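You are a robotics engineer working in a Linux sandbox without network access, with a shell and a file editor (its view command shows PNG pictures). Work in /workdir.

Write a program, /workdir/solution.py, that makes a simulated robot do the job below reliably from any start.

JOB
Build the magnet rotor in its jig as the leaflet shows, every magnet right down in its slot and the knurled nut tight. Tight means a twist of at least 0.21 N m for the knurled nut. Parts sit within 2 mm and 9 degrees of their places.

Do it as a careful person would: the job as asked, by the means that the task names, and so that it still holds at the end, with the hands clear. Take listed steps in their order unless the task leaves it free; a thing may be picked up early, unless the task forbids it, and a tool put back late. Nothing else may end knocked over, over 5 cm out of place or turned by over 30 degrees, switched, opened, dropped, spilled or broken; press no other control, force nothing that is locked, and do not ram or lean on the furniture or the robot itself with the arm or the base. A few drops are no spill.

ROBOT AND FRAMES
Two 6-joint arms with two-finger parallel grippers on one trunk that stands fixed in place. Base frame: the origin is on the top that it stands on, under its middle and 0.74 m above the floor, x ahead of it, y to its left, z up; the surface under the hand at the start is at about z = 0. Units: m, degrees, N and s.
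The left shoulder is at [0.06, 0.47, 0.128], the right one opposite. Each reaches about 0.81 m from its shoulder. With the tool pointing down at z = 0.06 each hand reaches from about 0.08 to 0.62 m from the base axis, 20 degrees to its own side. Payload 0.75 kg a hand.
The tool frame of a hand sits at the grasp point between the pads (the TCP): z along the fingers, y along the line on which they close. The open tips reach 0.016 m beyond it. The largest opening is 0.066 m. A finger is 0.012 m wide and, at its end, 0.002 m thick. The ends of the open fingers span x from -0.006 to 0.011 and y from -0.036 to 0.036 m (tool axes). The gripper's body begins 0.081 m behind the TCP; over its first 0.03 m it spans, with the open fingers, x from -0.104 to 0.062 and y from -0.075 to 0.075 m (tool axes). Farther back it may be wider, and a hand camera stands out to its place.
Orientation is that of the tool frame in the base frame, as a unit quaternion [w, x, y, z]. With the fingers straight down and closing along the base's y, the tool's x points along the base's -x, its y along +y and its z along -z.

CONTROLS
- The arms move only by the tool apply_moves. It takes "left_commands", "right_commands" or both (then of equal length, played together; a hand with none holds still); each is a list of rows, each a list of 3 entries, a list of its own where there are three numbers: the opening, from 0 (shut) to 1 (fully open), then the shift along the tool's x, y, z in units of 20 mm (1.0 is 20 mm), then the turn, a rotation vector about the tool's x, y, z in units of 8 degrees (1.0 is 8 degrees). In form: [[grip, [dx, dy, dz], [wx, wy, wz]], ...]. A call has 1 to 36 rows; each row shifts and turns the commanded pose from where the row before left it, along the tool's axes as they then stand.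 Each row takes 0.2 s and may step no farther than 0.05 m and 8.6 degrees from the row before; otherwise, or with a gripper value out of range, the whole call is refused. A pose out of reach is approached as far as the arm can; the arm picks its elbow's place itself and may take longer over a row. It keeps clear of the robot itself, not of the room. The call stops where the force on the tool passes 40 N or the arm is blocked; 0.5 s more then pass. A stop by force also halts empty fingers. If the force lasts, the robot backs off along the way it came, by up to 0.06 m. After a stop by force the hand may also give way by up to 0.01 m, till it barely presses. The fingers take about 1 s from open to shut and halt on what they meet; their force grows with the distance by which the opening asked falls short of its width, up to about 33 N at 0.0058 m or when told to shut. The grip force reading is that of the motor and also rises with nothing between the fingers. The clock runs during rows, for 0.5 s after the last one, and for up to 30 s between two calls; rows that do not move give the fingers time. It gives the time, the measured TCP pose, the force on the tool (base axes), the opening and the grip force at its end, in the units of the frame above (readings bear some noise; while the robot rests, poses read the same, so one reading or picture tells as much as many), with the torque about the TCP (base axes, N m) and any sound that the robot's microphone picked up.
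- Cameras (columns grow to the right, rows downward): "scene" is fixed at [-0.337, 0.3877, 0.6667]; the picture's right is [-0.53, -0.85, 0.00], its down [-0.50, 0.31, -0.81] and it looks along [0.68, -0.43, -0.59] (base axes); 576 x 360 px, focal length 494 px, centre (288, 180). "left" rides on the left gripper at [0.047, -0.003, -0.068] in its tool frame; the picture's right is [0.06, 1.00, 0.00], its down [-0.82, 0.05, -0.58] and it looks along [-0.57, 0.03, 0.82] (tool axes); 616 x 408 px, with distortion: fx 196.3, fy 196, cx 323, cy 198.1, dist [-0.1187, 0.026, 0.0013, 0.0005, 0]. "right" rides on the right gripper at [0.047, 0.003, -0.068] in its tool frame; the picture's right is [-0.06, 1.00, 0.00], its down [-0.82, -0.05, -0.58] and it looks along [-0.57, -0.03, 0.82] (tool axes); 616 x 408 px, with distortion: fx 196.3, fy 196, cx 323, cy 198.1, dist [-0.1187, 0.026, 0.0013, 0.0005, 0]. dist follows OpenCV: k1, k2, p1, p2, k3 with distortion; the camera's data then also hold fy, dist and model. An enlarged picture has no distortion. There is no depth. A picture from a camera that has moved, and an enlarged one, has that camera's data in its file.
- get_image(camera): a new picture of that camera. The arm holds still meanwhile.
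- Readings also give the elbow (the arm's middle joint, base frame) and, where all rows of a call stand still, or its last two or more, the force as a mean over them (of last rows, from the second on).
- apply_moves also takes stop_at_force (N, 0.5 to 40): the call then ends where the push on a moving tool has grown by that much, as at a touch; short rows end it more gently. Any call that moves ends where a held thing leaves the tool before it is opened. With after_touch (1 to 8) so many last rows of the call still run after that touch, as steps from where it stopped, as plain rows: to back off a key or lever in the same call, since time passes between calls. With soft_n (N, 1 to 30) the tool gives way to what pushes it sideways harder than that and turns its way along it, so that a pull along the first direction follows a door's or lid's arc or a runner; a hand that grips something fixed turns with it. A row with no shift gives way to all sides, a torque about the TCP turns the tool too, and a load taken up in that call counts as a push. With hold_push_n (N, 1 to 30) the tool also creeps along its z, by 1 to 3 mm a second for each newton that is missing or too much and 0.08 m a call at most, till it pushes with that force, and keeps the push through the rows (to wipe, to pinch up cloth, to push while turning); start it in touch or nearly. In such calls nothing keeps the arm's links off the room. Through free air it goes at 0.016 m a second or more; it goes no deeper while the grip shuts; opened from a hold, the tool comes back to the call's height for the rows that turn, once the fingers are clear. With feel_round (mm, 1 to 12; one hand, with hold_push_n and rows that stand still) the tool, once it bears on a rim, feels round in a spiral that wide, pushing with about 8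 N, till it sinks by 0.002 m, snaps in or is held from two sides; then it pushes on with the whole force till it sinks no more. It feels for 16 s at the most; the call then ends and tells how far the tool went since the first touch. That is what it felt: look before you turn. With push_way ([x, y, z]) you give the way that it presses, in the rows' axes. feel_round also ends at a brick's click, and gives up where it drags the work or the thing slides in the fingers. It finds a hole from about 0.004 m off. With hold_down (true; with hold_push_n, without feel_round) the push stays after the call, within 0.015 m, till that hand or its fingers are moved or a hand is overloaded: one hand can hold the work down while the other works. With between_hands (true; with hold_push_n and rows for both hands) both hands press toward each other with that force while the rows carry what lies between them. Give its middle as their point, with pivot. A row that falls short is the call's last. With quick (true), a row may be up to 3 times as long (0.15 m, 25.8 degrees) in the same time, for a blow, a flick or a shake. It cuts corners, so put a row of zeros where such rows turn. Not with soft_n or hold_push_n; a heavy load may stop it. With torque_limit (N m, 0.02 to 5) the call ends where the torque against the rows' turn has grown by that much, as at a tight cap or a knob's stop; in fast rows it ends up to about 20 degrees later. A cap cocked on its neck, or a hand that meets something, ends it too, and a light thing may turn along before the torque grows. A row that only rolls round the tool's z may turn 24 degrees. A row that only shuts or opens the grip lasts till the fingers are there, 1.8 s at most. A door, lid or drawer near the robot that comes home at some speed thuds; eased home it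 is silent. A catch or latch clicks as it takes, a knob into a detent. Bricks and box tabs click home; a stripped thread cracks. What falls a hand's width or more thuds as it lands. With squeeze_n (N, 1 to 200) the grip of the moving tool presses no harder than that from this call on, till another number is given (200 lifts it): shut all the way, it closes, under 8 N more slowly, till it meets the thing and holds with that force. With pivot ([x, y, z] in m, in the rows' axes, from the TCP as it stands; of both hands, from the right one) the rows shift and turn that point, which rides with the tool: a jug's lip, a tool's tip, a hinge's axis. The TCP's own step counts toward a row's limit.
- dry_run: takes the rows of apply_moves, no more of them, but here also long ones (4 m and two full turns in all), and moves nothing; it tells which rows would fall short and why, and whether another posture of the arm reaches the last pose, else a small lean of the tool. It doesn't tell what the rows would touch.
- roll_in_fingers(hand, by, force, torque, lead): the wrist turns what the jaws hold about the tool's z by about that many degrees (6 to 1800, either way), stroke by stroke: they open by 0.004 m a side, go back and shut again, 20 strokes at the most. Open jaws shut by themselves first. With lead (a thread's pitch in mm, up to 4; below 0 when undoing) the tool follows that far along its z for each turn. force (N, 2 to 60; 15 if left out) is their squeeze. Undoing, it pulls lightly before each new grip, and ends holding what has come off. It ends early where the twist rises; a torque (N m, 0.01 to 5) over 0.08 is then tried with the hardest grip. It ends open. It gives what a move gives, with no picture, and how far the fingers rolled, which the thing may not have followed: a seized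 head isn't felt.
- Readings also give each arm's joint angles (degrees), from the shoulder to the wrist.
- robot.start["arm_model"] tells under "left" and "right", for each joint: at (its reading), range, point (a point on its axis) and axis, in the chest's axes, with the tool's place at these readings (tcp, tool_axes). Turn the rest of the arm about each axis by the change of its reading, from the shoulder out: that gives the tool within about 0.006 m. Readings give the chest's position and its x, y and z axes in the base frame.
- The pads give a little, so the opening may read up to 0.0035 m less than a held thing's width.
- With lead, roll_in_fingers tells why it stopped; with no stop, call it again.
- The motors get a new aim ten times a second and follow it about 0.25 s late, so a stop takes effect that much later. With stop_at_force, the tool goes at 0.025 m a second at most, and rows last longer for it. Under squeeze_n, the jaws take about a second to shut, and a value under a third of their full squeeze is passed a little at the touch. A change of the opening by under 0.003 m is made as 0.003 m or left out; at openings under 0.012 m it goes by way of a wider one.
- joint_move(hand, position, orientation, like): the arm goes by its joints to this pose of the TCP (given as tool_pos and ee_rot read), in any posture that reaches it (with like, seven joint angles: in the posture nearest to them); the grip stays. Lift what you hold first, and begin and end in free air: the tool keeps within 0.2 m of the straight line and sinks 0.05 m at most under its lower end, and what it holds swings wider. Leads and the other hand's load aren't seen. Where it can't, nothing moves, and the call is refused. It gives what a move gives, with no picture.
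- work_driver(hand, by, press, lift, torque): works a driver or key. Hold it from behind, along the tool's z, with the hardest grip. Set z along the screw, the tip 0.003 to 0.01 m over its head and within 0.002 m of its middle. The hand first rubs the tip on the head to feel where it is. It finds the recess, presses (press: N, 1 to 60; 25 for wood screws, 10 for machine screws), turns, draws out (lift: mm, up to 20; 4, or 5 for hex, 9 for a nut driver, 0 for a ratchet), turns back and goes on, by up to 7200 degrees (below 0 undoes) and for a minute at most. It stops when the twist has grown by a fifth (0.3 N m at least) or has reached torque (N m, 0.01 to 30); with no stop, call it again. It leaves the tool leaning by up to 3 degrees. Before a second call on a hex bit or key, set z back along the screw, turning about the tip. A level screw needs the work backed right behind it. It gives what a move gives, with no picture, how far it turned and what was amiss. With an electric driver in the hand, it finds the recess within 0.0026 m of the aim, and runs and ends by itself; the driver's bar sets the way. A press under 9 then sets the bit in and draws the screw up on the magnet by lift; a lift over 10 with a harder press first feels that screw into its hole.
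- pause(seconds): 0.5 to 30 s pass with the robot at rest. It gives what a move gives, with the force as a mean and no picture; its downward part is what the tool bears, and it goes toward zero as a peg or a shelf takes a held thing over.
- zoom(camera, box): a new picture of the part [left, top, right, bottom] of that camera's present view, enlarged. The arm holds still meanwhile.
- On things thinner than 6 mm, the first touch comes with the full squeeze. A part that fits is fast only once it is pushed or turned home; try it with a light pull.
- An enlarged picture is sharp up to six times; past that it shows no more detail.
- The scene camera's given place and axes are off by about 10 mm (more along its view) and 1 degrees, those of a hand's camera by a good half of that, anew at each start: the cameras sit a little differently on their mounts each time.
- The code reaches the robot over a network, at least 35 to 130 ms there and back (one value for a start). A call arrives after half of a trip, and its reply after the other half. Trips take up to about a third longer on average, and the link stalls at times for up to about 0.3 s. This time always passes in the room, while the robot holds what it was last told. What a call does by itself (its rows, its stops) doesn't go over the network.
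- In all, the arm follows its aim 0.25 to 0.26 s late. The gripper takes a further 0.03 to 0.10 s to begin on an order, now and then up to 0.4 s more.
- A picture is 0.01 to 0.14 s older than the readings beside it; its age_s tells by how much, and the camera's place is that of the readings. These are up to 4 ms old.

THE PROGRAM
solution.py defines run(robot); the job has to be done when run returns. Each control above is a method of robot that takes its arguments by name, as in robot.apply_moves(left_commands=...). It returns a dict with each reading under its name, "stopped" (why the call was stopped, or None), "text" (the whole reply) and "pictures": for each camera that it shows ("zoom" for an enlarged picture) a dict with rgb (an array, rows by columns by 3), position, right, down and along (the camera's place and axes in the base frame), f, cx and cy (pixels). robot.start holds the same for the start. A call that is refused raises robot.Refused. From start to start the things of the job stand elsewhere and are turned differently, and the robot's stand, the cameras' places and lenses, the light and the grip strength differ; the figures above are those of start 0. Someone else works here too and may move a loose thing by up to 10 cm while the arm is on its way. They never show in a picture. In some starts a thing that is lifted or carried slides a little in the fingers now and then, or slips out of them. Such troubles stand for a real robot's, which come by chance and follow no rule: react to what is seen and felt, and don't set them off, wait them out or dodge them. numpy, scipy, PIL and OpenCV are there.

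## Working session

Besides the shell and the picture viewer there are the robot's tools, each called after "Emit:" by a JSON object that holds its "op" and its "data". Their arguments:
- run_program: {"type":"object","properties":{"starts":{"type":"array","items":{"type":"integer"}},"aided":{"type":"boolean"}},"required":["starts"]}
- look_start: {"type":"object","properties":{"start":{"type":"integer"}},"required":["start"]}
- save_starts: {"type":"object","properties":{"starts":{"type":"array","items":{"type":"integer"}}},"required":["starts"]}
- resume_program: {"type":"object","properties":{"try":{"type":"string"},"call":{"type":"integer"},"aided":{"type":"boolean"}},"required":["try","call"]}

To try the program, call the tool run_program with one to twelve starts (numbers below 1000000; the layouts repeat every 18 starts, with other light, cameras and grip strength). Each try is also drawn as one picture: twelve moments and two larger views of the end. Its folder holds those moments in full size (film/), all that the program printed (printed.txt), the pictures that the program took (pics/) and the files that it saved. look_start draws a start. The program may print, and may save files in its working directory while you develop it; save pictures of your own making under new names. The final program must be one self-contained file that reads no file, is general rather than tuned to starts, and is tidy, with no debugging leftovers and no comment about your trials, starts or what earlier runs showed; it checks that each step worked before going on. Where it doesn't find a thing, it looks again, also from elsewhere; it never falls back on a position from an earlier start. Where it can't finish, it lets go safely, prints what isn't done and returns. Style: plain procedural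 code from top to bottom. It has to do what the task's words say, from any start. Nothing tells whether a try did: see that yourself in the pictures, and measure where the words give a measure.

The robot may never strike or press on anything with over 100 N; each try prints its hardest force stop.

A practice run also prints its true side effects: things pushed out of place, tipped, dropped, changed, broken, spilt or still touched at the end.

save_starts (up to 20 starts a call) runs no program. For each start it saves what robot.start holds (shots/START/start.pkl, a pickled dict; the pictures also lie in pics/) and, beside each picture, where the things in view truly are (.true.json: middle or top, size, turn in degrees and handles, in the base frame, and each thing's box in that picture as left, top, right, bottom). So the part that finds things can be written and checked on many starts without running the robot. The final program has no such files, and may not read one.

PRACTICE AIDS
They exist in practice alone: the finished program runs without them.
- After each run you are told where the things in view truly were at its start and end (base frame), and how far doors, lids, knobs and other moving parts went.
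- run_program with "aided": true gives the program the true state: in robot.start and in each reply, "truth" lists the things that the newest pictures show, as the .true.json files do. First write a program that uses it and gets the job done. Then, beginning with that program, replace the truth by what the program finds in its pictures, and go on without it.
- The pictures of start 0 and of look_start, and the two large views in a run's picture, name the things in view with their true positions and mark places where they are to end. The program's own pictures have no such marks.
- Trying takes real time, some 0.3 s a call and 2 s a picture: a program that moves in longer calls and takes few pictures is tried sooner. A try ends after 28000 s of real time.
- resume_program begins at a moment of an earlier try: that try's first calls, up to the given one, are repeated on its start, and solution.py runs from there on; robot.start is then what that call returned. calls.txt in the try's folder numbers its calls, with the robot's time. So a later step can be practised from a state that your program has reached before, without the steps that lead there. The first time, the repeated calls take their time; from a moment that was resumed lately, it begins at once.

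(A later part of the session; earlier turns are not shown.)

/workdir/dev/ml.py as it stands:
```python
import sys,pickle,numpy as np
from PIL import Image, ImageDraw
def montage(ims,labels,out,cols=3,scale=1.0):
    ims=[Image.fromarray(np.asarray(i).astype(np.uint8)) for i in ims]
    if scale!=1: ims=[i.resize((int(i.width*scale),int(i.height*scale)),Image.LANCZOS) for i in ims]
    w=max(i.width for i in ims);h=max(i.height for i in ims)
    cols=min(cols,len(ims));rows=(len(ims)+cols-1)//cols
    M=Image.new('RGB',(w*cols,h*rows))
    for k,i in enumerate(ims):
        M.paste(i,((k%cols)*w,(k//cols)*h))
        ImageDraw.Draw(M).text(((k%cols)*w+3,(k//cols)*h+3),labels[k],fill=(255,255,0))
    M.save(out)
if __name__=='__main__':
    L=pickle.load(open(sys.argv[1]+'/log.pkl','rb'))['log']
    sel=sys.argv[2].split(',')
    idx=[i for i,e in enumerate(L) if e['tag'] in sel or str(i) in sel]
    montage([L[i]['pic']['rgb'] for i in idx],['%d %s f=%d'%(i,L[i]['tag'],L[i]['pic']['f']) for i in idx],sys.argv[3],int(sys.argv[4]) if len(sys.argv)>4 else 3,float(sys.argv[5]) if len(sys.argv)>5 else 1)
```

```bash
cd /workdir/dev; ls -la . s
```

```text
.:
total 192
drwxr-xr-x 3 agent agent 4096 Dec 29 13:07 .
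drwxr-xr-x 8 agent agent 4096 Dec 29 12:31 ..
-rw-r--r-- 1 agent agent 1088 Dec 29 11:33 an2.py
-rw-r--r-- 1 agent agent  950 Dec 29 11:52 an6.py
-rw-r--r-- 1 agent agent 1515 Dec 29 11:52 an6b.py
-rw-r--r-- 1 agent agent  873 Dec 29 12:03 an7.py
-rw-r--r-- 1 agent agent 1785 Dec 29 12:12 an8.py
-rw-r--r-- 1 agent agent 3694 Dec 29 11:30 base0.py
-rw-r--r-- 1 agent agent 1894 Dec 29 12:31 dbg.py
-rw-r--r-- 1 agent agent 1779 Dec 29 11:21 exp1.py
-rw-r--r-- 1 agent agent 1539 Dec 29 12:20 exp10.py
-rw-r--r-- 1 agent agent  684 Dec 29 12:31 exp11.py
-rw-r--r-- 1 agent agent 3822 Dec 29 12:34 exp12.py
-rw-r--r-- 1 agent agent 1515 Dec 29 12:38 exp13.py
-rw-r--r-- 1 agent agent 5487 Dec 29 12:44 exp14.py
-rw-r--r-- 1 agent agent 7672 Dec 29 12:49 exp15.py
-rw-r--r-- 1 agent agent 9401 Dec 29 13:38 exp16.py
-rw-r--r-- 1 agent agent 1448 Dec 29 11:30 exp2.py
-rw-r--r-- 1 agent agent 2216 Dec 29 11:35 exp3.py
-rw-r--r-- 1 agent agent 1244 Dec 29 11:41 exp4.py
-rw-r--r-- 1 agent agent 1296 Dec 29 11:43 exp5.py
-rw-r--r-- 1 agent agent 1341 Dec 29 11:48 exp6.py
-rw-r--r-- 1 agent agent 1356 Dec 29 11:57 exp7.py
-rw-r--r-- 1 agent agent 1396 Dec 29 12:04 exp8.py
-rw-r--r-- 1 agent agent 2352 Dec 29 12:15 exp9.py
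-rw-r--r-- 1 agent agent 7428 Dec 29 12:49 expc.py
-rw-r--r-- 1 agent agent 1067 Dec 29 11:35 kin0.py
-rw-r--r-- 1 agent agent  170 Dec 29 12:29 lib.py
-rw-r--r-- 1 agent agent  579 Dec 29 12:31 md.py
-rw-r--r-- 1 agent agent 1488 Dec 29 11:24 meas1.py
-rw-r--r-- 1 agent agent 2670 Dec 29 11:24 meas2.py
-rw-r--r-- 1 agent agent 1621 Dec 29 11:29 meas3.py
-rw-r--r-- 1 agent agent 2169 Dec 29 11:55 meas4.py
-rw-r--r-- 1 agent agent 1460 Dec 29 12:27 meas5.py
-rwxr-xr-x 1 agent agent  116 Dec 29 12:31 mk.sh
-rw-r--r-- 1 agent agent 1013 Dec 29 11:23 ml.py
-rw-r--r-- 1 agent agent 1298 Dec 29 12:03 pl.py
drwxr-xr-x 2 agent agent 4096 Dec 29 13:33 s
-rw-r--r-- 1 agent agent  760 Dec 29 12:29 t1.py
-rw-r--r-- 1 agent agent 9542 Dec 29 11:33 vis0.py

s:
total 48
drwxr-xr-x 2 agent agent 4096 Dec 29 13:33 .
drwxr-xr-x 3 agent agent 4096 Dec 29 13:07 ..
-rw-r--r-- 1 agent agent 1935 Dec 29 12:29 a_geom.py
-rw-r--r-- 1 agent agent 4987 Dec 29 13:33 b_arm.py
-rw-r--r-- 1 agent agent 3846 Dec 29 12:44 c_move.py
-rw-r--r-- 1 agent agent 6173 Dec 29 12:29 d_shapes.py
-rw-r--r-- 1 agent agent 7841 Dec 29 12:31 e_vision.py
-rw-r--r-- 1 agent agent 5964 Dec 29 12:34 f_calib.py
```

```bash
cd /workdir/dev; cat s/a_geom.py s/b_arm.py s/c_move.py
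```

```text
"""Build the magnet rotor in its jig.

Lengths are in mm and angles in degrees, except for joint angles (radians).
Poses are 4 x 4 matrices. The hand cameras measure every part by fitting its
edges; the arms' readings are corrected by a calibration made on the jig.
"""
import cv2
import numpy as np
from numpy.linalg import inv, norm
from scipy.optimize import least_squares
from scipy.spatial import ConvexHull
from scipy.spatial.transform import Rotation

STATE = {}
ARMS = {}


# ---------------------------------------------------------------- geometry

def pose(turn=None, place=(0, 0, 0)):
    T = np.eye(4)
    if turn is not None:
        T[:3, :3] = turn
    T[:3, 3] = place
    return T


def rot(vector):
    return cv2.Rodrigues(np.array(vector, float))[0]


def rotvec(R):
    return Rotation.from_matrix(R[:3, :3]).as_rotvec()


def rx(angle):
    return pose(rot([np.radians(angle), 0, 0]))


def ry(angle):
    return pose(rot([0, np.radians(angle), 0]))


def rz(angle):
    return pose(rot([0, 0, np.radians(angle)]))


def at(x=0, y=0, z=0):
    return pose(None, (x, y, z))


def twist(x):
    return pose(rot(x[:3]), x[3:6])


def apply(T, points):
    return np.asarray(points, float) @ T[:3, :3].T + T[:3, 3]


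def unit(v):
    return np.asarray(v, float) / (norm(v) + 1e-12)


def angle_between(a, b):
    return np.degrees(np.arccos(np.clip(unit(a) @ unit(b), -1, 1)))


def turn_size(A, B):
    return np.degrees(norm(rotvec(inv(A) @ B)))


def nearest_turn(R):
    u, _, v = np.linalg.svd(np.array(R, float))
    return u @ v


def turn_onto(a, b):
    """The smallest turn that takes direction a to direction b."""
    return pose(rot(unit(np.cross(a, b)) * np.radians(angle_between(a, b))))


def between(A, B, share):
    R = A[:3, :3] @ rot(rotvec(inv(A) @ B) * share)
    return pose(R, A[:3, 3] + share * (B[:3, 3] - A[:3, 3]))


def heading(T):
    return np.degrees(np.arctan2(T[1, 0], T[0, 0]))


# ---------------------------------------------------------------- the arms

JOINTS = [0, 1, 3, 4, 5, 6]
DOWN = ry(180)
TIP = np.array([3.5, 0, 15.5])
FRICTION = np.radians([0.1, 1.0, 0.3, 0.04, 0.15, 0.24])


def quaternion_pose(place, quaternion):
    w, x, y, z = quaternion
    return pose(Rotation.from_quat([x, y, z, w]).as_matrix(), 1000 * np.array(place))


def picture_pose(picture):
    axes = np.array([picture["right"], picture["down"], picture["along"]]).T
    return pose(nearest_turn(axes), 1000 * np.array(picture["position"]))


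def forward(arm, q):
    """The tool pose that the motors read at joint angles q, and its Jacobian."""
    T, axes, points = arm["chest"], [], []
    for point, axis, change in zip(arm["points"], arm["axes"], q - arm["zero"]):
        axes.append(T[:3, :3] @ axis)
        points.append(apply(T, point))
        R = rot(axis * change)
        T = T @ pose(R, point - R @ point)
    T = T @ arm["tool"]
    return T, np.vstack([np.transpose(axes), np.cross(axes, T[:3, 3] - np.array(points)).T])


def pose_error(goal, T):
    return np.r_[rotvec(goal[:3, :3] @ T[:3, :3].T), goal[:3, 3] - T[:3, 3]]


def inverse(arm, goal, q):
    """Joint angles near q for a read pose, or None where it is out of reach."""
    weight = np.array([200, 200, 200, 1, 1, 1.0])
    for _ in range(25):
        T, J = forward(arm, q)
        error, J = pose_error(goal, T) * weight, J * weight[:, None]
        if norm(error) < 0.005:
            return q
        step = np.linalg.solve(J.T @ J + np.eye(6), J.T @ error)
        q = q + step / max(1, abs(step).max() / 0.5)
    return None


def note(reply):
    """Take over the readings of a reply."""
    STATE["reply"] = reply
    for hand, arm in ARMS.items():
        arm["read"] = quaternion_pose(reply[hand + "_tool_pos"], reply[hand + "_ee_rot"])
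        q = np.radians(reply[hand + "_joint angles"])[JOINTS]
        T, J = forward(arm, q)
        weight = np.array([1000, 1000, 1000, 20, 20, 20.0])
        J = J * weight[:, None]
        error = pose_error(arm["read"], T) * weight
        arm["q"] = q + np.linalg.solve(J.T @ J + 1000 ** 2 * np.eye(6), J.T @ error)
        arm["width"] = 1000 * reply[hand + "_gripper_width"]
    return reply


def set_up(robot):
    start = robot.start
    STATE["robot"] = robot
    for hand in ("left", "right"):
        model, picture = start["arm_model"][hand], start["pictures"][hand]
        read = quaternion_pose(start[hand + "_tool_pos"], start[hand + "_ee_rot"])
        ARMS[hand] = dict(
            hand=hand,
            chest=pose(nearest_turn(np.transpose(start["chest axes"])),
                       1000 * np.array(start["chest position"])),
            points=1000 * np.array(model["point"])[JOINTS],
            axes=[unit(model["axis"][j]) for j in JOINTS],
            zero=np.radians(model["at"])[JOINTS],
            limits=np.radians(model["range"])[JOINTS],
            tool=pose(nearest_turn(np.transpose(model["tool_axes"])), 1000 * np.array(model["tcp"])),
            lens={key: picture[key] for key in ("f", "fy", "cx", "cy", "dist")},
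            size=picture["rgb"].shape[1::-1],
            base=np.eye(4), offsets=np.zeros(6), lead=np.array([FRICTION, -FRICTION]),
            command=read, grip=1.0, load=0.0)
    note(start)
    for hand, arm in ARMS.items():
        arm["read_mount"] = inv(forward(arm, arm["q"])[0]) @ picture_pose(start["pictures"][hand])
        arm["mount"] = at(*-TIP) @ arm["read_mount"]


def rows_through(arm, commands):
    """Rows that lead through read poses, rounded as the robot rounds them."""
    rows, T = [], arm["command"]
    for goal in commands:
        first, step = T, inv(T) @ goal
        count = int(max(1, np.ceil(norm(step[:3, 3]) / 40), np.ceil(turn_size(T, goal) / 8.2)))
        for i in range(count):
            step = inv(T) @ between(first, goal, (i + 1) / count)
            shift = np.round(step[:3, 3], 1)
            turn = np.round(np.degrees(rotvec(step)) / 0.04) * 0.04
            T = T @ pose(rot(np.radians(turn)), shift)
            rows.append(([float(arm["grip"]), (shift / 20).tolist(), (turn / 8).tolist()], T))
    return rows


def send(arm, commands, **options):
    """Play read poses; False if the robot stopped on the way."""
    rows = rows_through(arm, commands)
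    for i in range(0, len(rows), 36):
        part = rows[i:i + 36]
        reply = note(STATE["robot"].apply_moves(
            **{arm["hand"] + "_commands": [row for row, _ in part]}, **options))
        arm["command"] = part[-1][1]
        if reply["stopped"]:
            arm["command"], arm["halted"] = forward(arm, arm["q"] + sag(arm, arm["q"]))[0], True
            return False
    return True


def joint_move(arm, T):
    x, y, z, w = Rotation.from_matrix(T[:3, :3]).as_quat()
    note(STATE["robot"].joint_move(hand=arm["hand"], position=(T[:3, 3] / 1000).tolist(),
                                   orientation=[w, x, y, z]))
    arm["command"], arm["halted"] = T, False




def tip_pose(arm, q=None):
    """Where the fingertips truly are, by the calibration; z runs along the fingers."""
    return arm["base"] @ forward(arm, (arm["q"] if q is None else q) + arm["offsets"])[0] @ at(*TIP)


def joints_for(arm, T, near=None):
    """Joint readings that put the fingertips at the true pose T, or None."""
    goal = inv(arm["base"]) @ T @ at(*-TIP)
    shoulder, wrist = apply(arm["chest"], arm["points"][1]), apply(goal, [0, 0, -200])
    if norm(wrist - shoulder) > 604:
        return None
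    if near is None:
        q = np.radians([0, 10, 80, 0, 85, 0])
        q[0] = arm["axes"][0][2] * np.arctan2(*(wrist - shoulder)[1::-1])
        rolled = [q + [0, 0, 0, 0, 0, roll] for roll in np.arange(-3, 3.1, 1.0)]
        q = inverse(arm, goal, min(rolled, key=lambda q: turn_size(forward(arm, q)[0], goal)))
    else:
        q = inverse(arm, goal, near + arm["offsets"])
    if q is None:
        return None
    q = q - arm["offsets"]
    if near is None:
        q[5] = (q[5] + np.pi) % (2 * np.pi) - np.pi
    low = np.maximum(arm["limits"][:, 0] + 0.06, np.radians([-170, -70, 26, -100, 12, -180]))
    high = np.minimum(arm["limits"][:, 1] - 0.06, np.radians([170, 90, 155, 100, 130, 180]))
    return q if (low < q).all() and (q < high).all() else None


def sag(arm, q):
    """By how much the joints' aims must lead to bear the arm's weight."""
    lever = forward(arm, q)[1][5]
    return np.radians([0, 0.0026, 0.001, 0, 0, 0]) * lever * (1 + 0.9 * arm["load"])


def play(arm, path, still=1, learn=0.0, **options):
    """Follow joint readings, leading each joint against its weight and friction."""
    start, (up, down), commands = arm["q"], arm["lead"], []
    for q in path:
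        way = np.clip((q - start) / 0.002, -1, 1)
        commands.append(forward(arm, q + sag(arm, q) + (up + down) / 2 + way * (up - down) / 2)[0])
    done = send(arm, commands + commands[-1:] * still, **options)
    for joint in np.flatnonzero(done & (abs(q - start) > 0.004)):
        arm["lead"][int(way[joint] < 0), joint] += learn * np.clip(q[joint] - arm["q"][joint], -0.008, 0.008)
    return done


def straight_path(arm, T, step):
    first, q, path = tip_pose(arm), arm["q"], []
    count = int(max(norm(T[:3, 3] - first[:3, 3]) / step, turn_size(first, T) / 7)) + 1
    for i in range(count):
        q = joints_for(arm, between(first, T, (i + 1) / count), q)
        if q is None:
            return None
        path.append(q)
    return path


def move(arm, T, step=20, still=1, **options):
    """Go straight to the true pose T; False if that is out of reach or blocked."""
    path = straight_path(arm, T, step)
    return path is not None and play(arm, path, still, **options)


def swing(arm, T, still=1):
    """Take the fingertips straight to T through free air, turning the hand as the joints allow."""
    last, first, here = joints_for(arm, T), arm["q"], tip_pose(arm)
    if last is None:
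        return False
    count, path = int(max(norm(T[:3, 3] - here[:3, 3]) / 25, abs(last - first).max() / 0.11)) + 2, []
    for share in np.arange(1, count + 1) / count:
        share = (share + (1 - np.cos(np.pi * share)) / 2) / 2
        q = first + (last - first) * share
        on_line = joints_for(arm, pose(tip_pose(arm, q)[:3, :3], between(here, T, share)[:3, 3]), q)
        path.append(q if on_line is None else on_line)
    return play(arm, path, still)


def approach(arm, T, distances, way=(0, 0, 1)):
    """Come up to T in stages through free air, learning at each by how much the joints fall short."""
    return all(move(arm, at(*np.multiply(way, distance)) @ T, step=4 + distance / 3, still=2, learn=0.5)
               for distance in distances)


def set_grip(arm, width, **options):
    arm["grip"] = float(np.clip(width / 66, 0, 1))
    return send(arm, [arm["command"]], **options)
```

```bash
cd /workdir/dev; cat s/d_shapes.py s/e_vision.py
```

```text
# ---------------------------------------------------------------- shapes
# An edge is a row of a point and a direction; a solid is rows of bounding planes.

def ring(radius, z, count=40):
    a = (np.arange(count) + 0.5) * 2 * np.pi / count
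    c, s = np.cos(a), np.sin(a)
    return np.c_[radius * c, radius * s, 0 * a + z, -s, c, 0 * a]


def line(p, q, count=10):
    p, q = np.array(p, float), np.array(q, float)
    shares = np.linspace(0.1, 0.9, count)[:, None]
    return np.c_[p + shares * (q - p), np.tile(unit(q - p), (count, 1))]


def placed(T, edges):
    return np.c_[apply(T, edges[:, :3]), edges[:, 3:] @ T[:3, :3].T]


def rectangle(x, y, length, width, z, count=6):
    corners = [(x + a * length / 2, y + b * width / 2, z) for a, b in ((1, -1), (1, 1), (-1, 1), (-1, -1))]
    return np.vstack([line(corners[i - 1], corners[i], count) for i in range(4)])


def double_d(radius, flats, z):
    arcs, x = ring(radius, z, 36), np.sqrt(radius ** 2 - flats ** 2 / 4)
    lines = [line((x, y, z), (-x, y, z), 8) for y in (flats / 2, -flats / 2)]
    return np.vstack([arcs[abs(arcs[:, 1]) < 0.45 * flats]] + lines)


def flanks(radius, low, high, eye, count=10, flats=1e3):
    """The two lines that bound an upright cylinder as seen from the eye."""
    towards = np.arctan2(eye[1], eye[0])
    spread = np.arccos(min(1, radius / norm(eye[:2])))
    lines = []
    for a in (towards - spread, towards + spread):
        y = np.clip(radius * np.sin(a), -flats / 2, flats / 2)
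        x = np.sign(np.cos(a)) * np.sqrt(radius ** 2 - y ** 2)
        lines.append(line((x, y, low), (x, y, high), count))
    return np.vstack(lines)


def outline(corners, eye, step=1.0):
    """The edges that bound a convex body as seen from the eye."""
    rays = (corners - eye) @ turn_onto([0, 0, 1], corners.mean(0) - eye)[:3, :3]
    hull = corners[cv2.convexHull(np.float32(1000 * rays[:, :2] / rays[:, 2:]), returnPoints=False)[:, 0]]
    return np.vstack([line(p, q, int(norm(p - q) / step))
                      for p, q in zip(hull, np.roll(hull, 1, 0)) if norm(p - q) > 2 * step])


def drum(radius, low, high, flats=None):
    around = ring(1, 0, 24)
    planes = [np.c_[around[:, :3], np.full(24, 0.99 * radius)], [[0, 0, 1, high], [0, 0, -1, -low]]]
    return np.vstack(planes + ([[[0, 1, 0, flats / 2], [0, -1, 0, flats / 2]]] if flats else []))


def solid(corners):
    return np.unique(np.round(ConvexHull(corners).equations * [1, 1, 1, -1], 5), axis=0)


def corners_of(xs, ys, zs):
    return np.array([(x, y, z) for x in xs for y in ys for z in zs], float)


def moved(T, solids):
    return [np.c_[s[:, :3] @ T[:3, :3].T, s[:, 3] + s[:, :3] @ T[:3, :3].T @ T[:3, 3]] for s in solids]


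def hidden(points, eye, solids):
    """Which points lie behind or within one of the solids."""
    behind = np.zeros(len(points), bool)
    for planes in solids:
        slope = (eye - points) @ planes[:, :3].T + 1e-9
        meet = (planes[:, 3] - 0.06 - points @ planes[:, :3].T) / slope
        behind |= np.where(slope < 0, meet, 0).max(1).clip(0) < np.where(slope > 0, meet, 1).min(1).clip(max=1)
    return behind


def jig_edges(eye):
    return np.vstack([ring(21, 28, 80), double_d(7.16, 9.2, 28), rectangle(0, 0, 110, 80, 6.3, 20),
                      rectangle(0, -32, 62.1, 9.2, 8.3, 10)])


def shaft_edges(eye):
    return np.vstack([double_d(7.03, 9.1, 0), flanks(7.03, 0, 20, eye, 10, 9.1), ring(11, 20), ring(11, 26.55),
                      flanks(11, 20, 26.5, eye, 4), flanks(6.9, 28, 64, eye, 16, 10.67),
                      double_d(6.9, 10.67, 64.2), flanks(4.97, 66, 82, eye), ring(3.77, 84, 24)])


def plate_edges(eye):
    rim = np.vstack([ring(29, 0.4, 64), ring(29, 3.6, 64)])
    near = rim[:, :2] @ eye[:2] > 29 ** 2
    return np.vstack([rim[near == ((rim[:, 2] < 2) == (eye[2] > 2))], ring(7.25, 3.3 if eye[2] > 2 else 0.7, 24)])


def core_edges(eye):
    slots = np.vstack([rectangle(14, 0, 5.35, 19.35, 0, 4), rectangle(22.5, 0, 5.35, 13.35, 0, 4)])
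    face = np.vstack([placed(rz(a), slots) for a in (0, 90, 180, 270)] + [double_d(7.1, 10.85, 0)])
    return np.vstack([placed(at(z=30 * (eye[2] > 15)), face), ring(29, 0, 64), ring(29, 30, 64),
                      flanks(29, 0, 30, eye)])


def nut_edges(eye):
    return np.vstack([ring(14.8, 6.6, 60), ring(14.8, 15.4, 60), ring(9.9, 0.4), flanks(14.9, 7, 15, eye, 6),
                      flanks(10, 0.5, 6, eye, 4), ring(5.3, 16 * (eye[2] > 8), 30)])


def magnet_shape(name, width):
    corners = np.vstack([corners_of((-x, x), (-y, y), (15 - z, 15 + z)) for x, y, z in
                         np.array([width / 2, 2.4, 15]) - 0.6 * (1 - np.eye(3))])
    return dict(name=name, height=30, radius=20, width=width, solids=[solid(corners)],
                edges=lambda eye: outline(corners, eye, 0.8))


def finger_shape(width):
    """The fingers in the frame of their tips, at this opening."""
    y = width / 2 - 0.05
    upper, lower, outer = np.array([[5.05, y, 0], [-5.05, y, 0], [5.05, y + 1.6, 0]])
    edges = np.vstack([line(upper, lower, 24), line(lower, lower + 22 * np.array([-0.345, 0.1, -1]), 30),
                       line(outer, outer + 12 * np.array([0.21, 0.46, -1]), 30), line(upper, outer, 3)])
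    wedge = np.vstack([corners_of((-5.4, 5.4), (y - 0.3, y + 2), [0.3]),
                       corners_of((-27, 18), (y + 5.7, y + 31), [-60])])
    both = np.vstack([edges, edges * [1, -1, 1, 1, -1, 1]])
    return dict(edges=lambda eye: both, solids=[], wedges=[solid(wedge), solid(wedge * [1, -1, 1])])


JIG = dict(name="jig", height=28, radius=70, edges=jig_edges, solids=[drum(21, 8, 28)])
SHAFT = dict(name="shaft", height=84, radius=46, edges=shaft_edges,
             solids=[drum(7.03, 0, 20, 9.1), drum(11, 20, 26.55), drum(6.9, 26, 64.2, 10.67), drum(4.7, 64, 83)])
PLATE = dict(name="plate", height=4, radius=31, edges=plate_edges, solids=[])
CORE = dict(name="core", height=30, radius=34, edges=core_edges, solids=[drum(29, 0, 30)])
NUT = dict(name="nut", height=16, radius=18, edges=nut_edges, solids=[drum(14.7, 6.6, 15.4), drum(9.9, 0.4, 7)])
WIDE = magnet_shape("wide magnet", 18.9)
NARROW = magnet_shape("narrow magnet", 12.9)


# ---------------------------------------------------------------- measuring in pictures

def view_of(picture, camera):
    rgb = picture["rgb"]
    image = cv2.GaussianBlur(16 * np.sqrt(np.float32(rgb) + 4), (0, 0), 0.8)
    return dict(rgb=rgb, image=image, f=picture["f"], middle=np.array([picture["cx"], picture["cy"]]) - 0.5,
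                camera=camera, covers=[])


def zoom(arm, box):
    """An enlarged part of a hand camera's picture, with the camera's true pose."""
    picture = STATE["robot"].zoom(camera=arm["hand"], box=[int(n) for n in box])["pictures"]["zoom"]
    q = inverse(arm, picture_pose(picture) @ inv(arm["read_mount"]), arm["q"])
    if q is not None and abs(q - arm["q"]).max() < 0.02:
        arm["q"] = q
    view = view_of(picture, tip_pose(arm) @ arm["mount"])
    view.update(q=arm["q"], covers=moved(tip_pose(arm), finger_shape(arm["width"])["wedges"]))
    return view


def look(arm, point, radius):
    """An enlarged picture of what lies round a point."""
    lens, size = arm["lens"], np.array(arm["size"])
    ball = np.vstack([placed(turn, ring(radius, 0, 12))[:, :3] for turn in (rx(0), rx(90), ry(90))])
    ball += apply(inv(tip_pose(arm) @ arm["mount"]), point)
    ball[:, 2] = np.maximum(ball[:, 2], 0.55 * norm(ball[:, :2], axis=1) + 1)
    matrix = np.array([[lens["f"], 0, lens["cx"]], [0, lens["fy"], lens["cy"]], [0, 0, 1]])
    pixels = cv2.projectPoints(ball, np.zeros(3), np.zeros(3), matrix, np.array(lens["dist"], float))[0][:, 0]
    low = np.clip(pixels.min(0), 0, size - 40)
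    return zoom(arm, np.r_[low, np.clip(pixels.max(0), low + 40, size)])


def look_at(arm, shape, T, margin=6):
    return look(arm, middle_of(shape, T), shape["radius"] + margin)


def middle_of(shape, T):
    return apply(T, [0, 0, shape["height"] / 2])


def project(view, T, edges):
    """The pixels of edge points and the edges' normals in the picture."""
    edges = placed(inv(view["camera"]) @ T, edges)
    rays = edges[:, :2] / np.maximum(edges[:, 2:3], 1)
    along = edges[:, 3:5] - rays * edges[:, 5:]
    along /= norm(along, axis=1)[:, None] + 1e-12
    return rays * view["f"] + view["middle"], np.c_[along[:, 1], -along[:, 0]]


def in_picture(view, pixels):
    return ((pixels > 3) & (pixels < np.array(view["rgb"].shape[1::-1]) - 4)).all(1)


def seen_edges(view, shape, T):
    eye = apply(inv(T), view["camera"][:3, 3])
    edges = shape["edges"](eye)
    return edges[~hidden(edges[:, :3], eye, shape["solids"] + moved(inv(T), view["covers"]))]


def nearest_edges(view, pixels, normals, reach):
    """How far along each normal the picture shows an edge, and whether it shows one."""
    steps = np.arange(-reach - 1, reach + 1.01, 0.5)
    profile = 0
    for aside in (-1.5, 0, 1.5):
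        grid = np.float32((pixels + aside * normals[:, ::-1] * [1, -1])[:, None] + steps[:, None] * normals[:, None])
        profile += cv2.remap(view["image"], grid, None, cv2.INTER_LINEAR, borderMode=cv2.BORDER_REPLICATE) / 3
    slope, steps = norm(profile[:, 2:] - profile[:, :-2], axis=2), steps[2:-2]
    before, here, after = slope[:, :-2], slope[:, 1:-1], slope[:, 2:]
    merit = np.where((here >= before) & (here > after), here * np.exp(-(steps / reach) ** 2), 0)
    best = np.arange(len(pixels)), merit.argmax(1)
    bend = np.minimum(before[best] - 2 * here[best] + after[best], -1e-6)
    offsets = steps[best[1]] + np.clip(0.25 * (before[best] - after[best]) / bend, -0.5, 0.5)
    return offsets, (merit[best] > 0) & (here[best] > 2.5)


def fit(views, shape, T, spread, expected=None, reaches=(10, 7, 5, 3, 2, 2)):
    """Move a shape from T onto its edges; gives the pose and the share of edges that match.

    spread tells how far it may lie from the expected pose: three turns, then three shifts, in its own axes.
    """
    expected = T if expected is None else expected
    stiffness = np.diag(1 / np.r_[np.radians(spread[:3]), spread[3:]] ** 2)
    for reach in reaches:
        rows, misses, count = [np.zeros((0, 6))], [np.zeros(0)], 0
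        for view in views:
            edges = seen_edges(view, shape, T)
            pixels, normals = project(view, T, edges)
            inside = in_picture(view, pixels)
            if inside.any():
                offsets, found = nearest_edges(view, pixels[inside], normals[inside], reach)
                points, normals = edges[inside][found, :3], normals[inside][found]
                local = inv(view["camera"]) @ T
                rays = apply(local, points)
                pull = np.c_[normals, -(normals * rays[:, :2]).sum(1) / rays[:, 2]] * view["f"] / rays[:, 2:]
                pull = pull @ local[:3, :3]
                rows.append(np.c_[np.cross(points, pull), pull])
                misses.append(offsets[found])
                count += inside.sum()
        J, misses, x = np.vstack(rows), np.concatenate(misses), np.zeros(6)
        away = inv(expected) @ T
        away = np.r_[rotvec(away), away[:3, 3]]
        for _ in range(6):
            weights = 1 / (1 + ((misses - J @ x) / max(0.6, reach / 4)) ** 2)
            x = np.linalg.solve(J.T @ (J * weights[:, None]) + stiffness, J.T @ (weights * misses) - stiffness @ away)
        T = T @ twist(x)
    return T, (abs(misses - J @ x) < 1).sum() / max(count, 30)


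def edge_maps(view, shrink):
    """For eight directions, how clearly each pixel of the shrunken picture lies on such an edge."""
    if shrink not in view:
        small = cv2.resize(view["image"], None, fx=1 / shrink, fy=1 / shrink, interpolation=cv2.INTER_AREA)
        small = cv2.GaussianBlur(small, (0, 0), 0.8)
        gx, gy = cv2.Sobel(small, -1, 1, 0), cv2.Sobel(small, -1, 0, 1)
        slopes = np.array([norm(gx * np.float32(np.cos(a)) + gy * np.float32(np.sin(a)), axis=2)
                           for a in np.arange(8) * np.pi / 8])
        view[shrink] = (slopes - np.roll(slopes, 4, 0)) / (slopes.max(0) + 25)
    return view[shrink]


def match(view, shape, T, reach, shrink):
    """The score of a shape's edges for each shift of up to reach pixels of the shrunken picture."""
    pixels, normals = project(view, T, seen_edges(view, shape, T))
    maps, total = edge_maps(view, shrink), np.zeros((2 * reach + 1, 2 * reach + 1), np.float32)
    directions = np.int32(np.round(np.arctan2(normals[:, 1], normals[:, 0]) * 8 / np.pi)) % 8
    corners = np.int32(np.round(np.clip((pixels + 0.5) / shrink - 0.5, -1e4, 1e4))) - reach
    for (x, y), direction in zip(corners.tolist(), directions.tolist()):
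        part = maps[direction, max(y, 0):max(y + 2 * reach + 1, 0), max(x, 0):max(x + 2 * reach + 1, 0)]
        total[max(-y, 0):max(-y, 0) + part.shape[0], max(-x, 0):max(-x, 0) + part.shape[1]] += part
    return total / max(len(pixels), 20)


def snap(view, shape, poses, reach, level=False, shrink=3):
    """The best of some poses, shifted by up to reach across the line of sight (or level), and its score."""
    best, camera = (poses[0], -1), view["camera"]
    for T in poses:
        middle = apply(T, [0, 0, shape.get("height", 0) / 2])
        ray = apply(inv(camera), middle)
        if ray[2] < 20:
            continue
        pixels = int(reach * view["f"] / ray[2] / shrink) + 1
        scores = match(view, shape, T, pixels, shrink)
        row, column = np.unravel_index(scores.argmax(), scores.shape)
        if scores[row, column] > best[1]:
            way = camera[:3, :3] @ (ray + np.array([column - pixels, row - pixels, 0]) * shrink * ray[2] / view["f"])
            if level and way[2] < -1:
                way = way * (middle[2] - camera[2, 3]) / way[2]
            best = at(*(camera[:3, 3] + way - middle)) @ T, scores[row, column]
    return best


def at_depths(view, T, shares):
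    """A pose at several distances along its line of sight."""
    return [at(*(T[:3, 3] - view["camera"][:3, 3]) * share) @ T for share in shares]
```

```bash
cd /workdir/dev; cat s/f_calib.py; cat dbg.py mk.sh md.py lib.py
```

```text
# ---------------------------------------------------------------- calibration

HAND = np.vstack([corners_of((-108, 72), (-75, 75), [-96]), corners_of((-134, 72), (-75, 75), (-126, -180))])


def leaning(towards, by):
    """The turn that leans the hand by so many degrees, its back going towards a heading."""
    return rz(towards) @ ry(by) @ rz(-towards)


def forwardmost(T):
    """How far ahead the foot of a backward leaning board must be to clear the hand."""
    corners = apply(T, HAND)
    return (corners[:, 0] - 0.45 * corners[:, 2]).max()


def facing(arm, point, turn, distance):
    """The pose with this turn from which the camera sees a point clear of the fingers."""
    return at(*point) @ turn @ at(*-(arm["mount"][:3, 3] + distance * unit([-0.2, 0, 1])))


def lookouts(arm, point, distances, leans, lowest):
    """The poses within reach, with their joint readings, from which the camera sees a point."""
    found = []
    for lean in leans:
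        for towards in range(0, 360, 60 if lean else 360):
            for yaw in range(0, 360, 45):
                for distance in distances:
                    T = facing(arm, point, leaning(towards, lean) @ rz(yaw) @ DOWN, distance)
                    T = at(z=max(0, lowest - T[2, 3])) @ T
                    if forwardmost(T) < point[0] + 40 and norm(apply(T, HAND)[:, :2], axis=1).min() > 110:
                        found.append((T, joints_for(arm, T)))
    return [(T, q) for T, q in found if q is not None]


def find_jig(view):
    """The jig's pose in a wide picture, and how well it matches."""
    camera = view["camera"]
    ray = camera[:3, :3] @ np.r_[(np.array(view["rgb"].shape[1::-1]) / 2 - view["middle"]) / view["f"], 1]
    middle = at(*(camera[:3, 3] - ray * camera[2, 3] / ray[2]))
    T, _ = snap(view, JIG, [middle @ rz(yaw) for yaw in range(0, 360, 5)], 130, level=True)
    return measure_jig(view, T, 25)


def measure_jig(view, T, reach):
    poses = [near @ rz(yaw) for near in at_depths(view, T, np.arange(-0.12, 0.12, 0.025)) for yaw in (-6, -3, 0, 3, 6)]
    return fit([view], JIG, snap(view, JIG, poses, reach)[0], [20] * 6, reaches=(12, 10, 8, 5, 3, 2, 2))


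def measure_fingers(arm, views):
    """The fingertips' pose in the camera's frame; the lightest of several pictures sets them off best."""
    view = dict(views[0], camera=np.eye(4), covers=[], image=np.max([v["image"] for v in views], axis=0))
    shape, expected = finger_shape(arm["width"]), inv(arm["read_mount"]) @ at(*TIP)
    poses = [T @ rz(yaw) for T in at_depths(view, expected, np.arange(-0.15, 0.15, 0.008)) for yaw in (-1, 0, 1)]
    T, _ = snap(view, shape, poses, 18, shrink=2)
    return fit([view], shape, T, [1, 1, 1, 10, 10, 10], reaches=(8, 6, 4, 3, 2, 2))


def misfit(T, spread):
    return np.r_[np.degrees(rotvec(T)), T[:3, 3]] / spread


def adjust(arm, jig, sights, fingers=None):
    """Solve for the joint offsets, the camera's mount and the jig's pose in the arm's own frame."""
    def misses(x):
        offsets, mount, place = np.r_[0, x[:5]], arm["read_mount"] @ twist(x[5:11]), jig @ twist(x[11:])
        terms = [misfit(inv(place) @ forward(arm, q + offsets)[0] @ mount @ seen, [0.15, 0.15, 0.1, 0.3, 0.3, 0.3])
                 for q, seen in sights]
        if fingers is not None:
            terms.append(misfit(at(*-TIP) @ mount @ fingers, [0.5, 1.5, 0.05, 0.05, 0.05, 0.05]))
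        return np.concatenate(terms + [np.degrees(x[:5]) / 2, np.degrees(x[5:8]), x[8:11] / 6,
                                       np.degrees(x[11:14]) / [0.5, 0.5, 10], x[14:] / [30, 30, 8]])
    x = least_squares(misses, np.zeros(17), loss="soft_l1", f_scale=2, x_scale="jac", max_nfev=30).x
    arm["offsets"], arm["mount"] = np.r_[0, x[:5]], at(*-TIP) @ arm["read_mount"] @ twist(x[5:11])
    arm["base"] = jig @ inv(jig @ twist(x[11:]))
    return np.median(abs(misses(x)))


def calibrate(arm, jig):
    """Look at the jig from many sides and correct the arm's readings by it."""
    sights, finger_views, visited = [], [], []
    weights = np.array([4, 3, 3, 1.5, 1.5, 0.6])
    for count in (1, 2, 8):
        options, chosen = lookouts(arm, middle_of(JIG, jig), (190, 260), (0, 20, 35), 125), []
        while len(chosen) < count:
            chosen.append(max(options, key=lambda option: min(
                [norm((option[1] - q) * weights) for q in visited], default=-norm(option[1] - arm["q"]))))
            visited.append(chosen[-1][1])
        while chosen:
            T, q = chosen.pop(int(np.argmin([abs(q - arm["q"]).max() for _, q in chosen])))
            if not swing(arm, tip_pose(arm, q) if joints_for(arm, T) is None else T, still=2):
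                continue
            view = look_at(arm, JIG, jig, 5 if sights else 25)
            seen, share = measure_jig(view, jig, 50)
            DEBUG(view, JIG, seen, share)
            if share > 0.55:
                sights.append((view["q"], inv(view["camera"]) @ seen))
                adjust(arm, jig, sights)
            if len(chosen) % 3 == 0:
                finger_views.append(zoom(arm, [200, 100, 450, 266]))
    fingers, share = measure_fingers(arm, finger_views)
    DEBUG(dict(finger_views[0], camera=np.eye(4), covers=[]), finger_shape(arm["width"]), fingers, share)
    print(len(sights), adjust(arm, jig, sights, fingers))
    arm["sights"], arm["fingers"] = sights, fingers
    return len(sights) > 5 and share > 0.6


def anchor(jig):
    """Shift the common frame so that both shoulders stand where the robot tells; gives the jig's pose in it."""
    told = np.array([apply(arm["chest"], arm["points"][0]) for arm in ARMS.values()])
    found = np.array([apply(arm["base"], point) for arm, point in zip(ARMS.values(), told)])
    turn = turn_onto((found[0] - found[1]) * [1, 1, 0], (told[0] - told[1]) * [1, 1, 0])
    shift = at(*(told.mean(0) - apply(turn, found.mean(0)))[:2]) @ turn
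    for arm in ARMS.values():
        arm["base"] = shift @ arm["base"]
    return shift @ jig

import pickle
def draw(view,shape,T,gamma=.7,col=(255,0,0),im=None):
    if im is None: im=np.ascontiguousarray((255*(view['rgb']/255)**gamma).astype(np.uint8))
    uv,_=project(view,T,seen_edges(view,shape,T))
    for u in uv:
        if abs(u).max()<3000: cv2.circle(im,(int(u[0]*16),int(u[1]*16)),14,col,-1,cv2.LINE_AA,4)
    return im
np.set_printoptions(linewidth=200,suppress=True,formatter={'float':'{:6.2f}'.format})
def six(T): return np.r_[np.degrees(rotvec(T)),T[:3,3]]
import os,time
class Proxy:
    def __init__(s,r,n=0): s.r=r;s.n=n;s.start=r.start;s.Refused=r.Refused;s.truth=r.start.get('truth')
    def __getattr__(s,k):
        f=getattr(s.r,k)
        def g(**kw):
            s.n+=1;r=f(**kw)
            if r.get('truth'):s.truth=r['truth']
            if r.get('stopped'):print('  [call %d %s stopped: %s]'%(s.n,k,r['stopped']))
            return r
        return g
_N=[0]
def DEBUG(view,shape,T,share=None,tag=''):
    if 'robot' not in STATE:return
    os.makedirs('d',exist_ok=True);_N[0]+=1
    im=draw(view,shape,T) if shape else np.ascontiguousarray(view['rgb'])
    name='%03d_c%d_%s%s'%(_N[0],STATE['robot'].n,shape.get('name','fingers').replace(' ','') if shape else '',tag)
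    cv2.putText(im,name+(' %.2f'%share if share is not None else ''),(4,16),0,.55,(255,255,0),1,cv2.LINE_AA)
    cv2.imwrite('d/'+name+'.jpg',im[...,::-1],[1,88])
def checkpoint(name):
    st={k:v for k,v in STATE.items() if k not in('robot',)}
    pickle.dump((st,ARMS,STATE['robot'].n),open('ck_%s.pkl'%name,'wb'));print('CHECKPOINT',name,'call',STATE['robot'].n,'t',STATE['reply']['time'])
def resume(robot,path):
    st,arms,n=pickle.load(open(path,'rb'));STATE.update(st);ARMS.update(arms);STATE['robot']=Proxy(robot,n)
def truth(name):
    return [t for t in STATE['robot'].truth if name in t['name']]
def say(*a): print('[%d %.0fs]'%(STATE['robot'].n,STATE['reply']['time']),*a)
#!/bin/bash
cd /workdir/dev; cat s/*.py dbg.py $1 > /workdir/solution.py; python -m py_compile /workdir/solution.py
import sys,glob,re,cv2
from ml import montage
d,sel=sys.argv[1:3];fs=sorted(glob.glob('/workdir/runs/%s/d/*.jpg'%d))
if re.match(r'^[\d,:-]+$',sel):
    idx=set()
    for p in sel.split(','):
        a=p.split(':');idx|=set(range(int(a[0]),int(a[-1])+1))
    fs=[f for f in fs if int(f.split('/')[-1].split('_')[0]) in idx]
else:fs=[f for f in fs if re.search(sel,f.split('/')[-1])]
n=len(fs);cols=int(sys.argv[3]) if len(sys.argv)>3 else 4;sc=float(sys.argv[4]) if len(sys.argv)>4 else .6
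montage([cv2.imread(f)[...,::-1] for f in fs],['']*n,'/workdir/m1.png',cols,sc);print(n)
import glob,os
_d=os.path.dirname(os.path.abspath(__file__))
exec(''.join(open(f).read() for f in sorted(glob.glob(_d+'/s/*.py'))+[_d+'/dbg.py']))
from ml import montage
```

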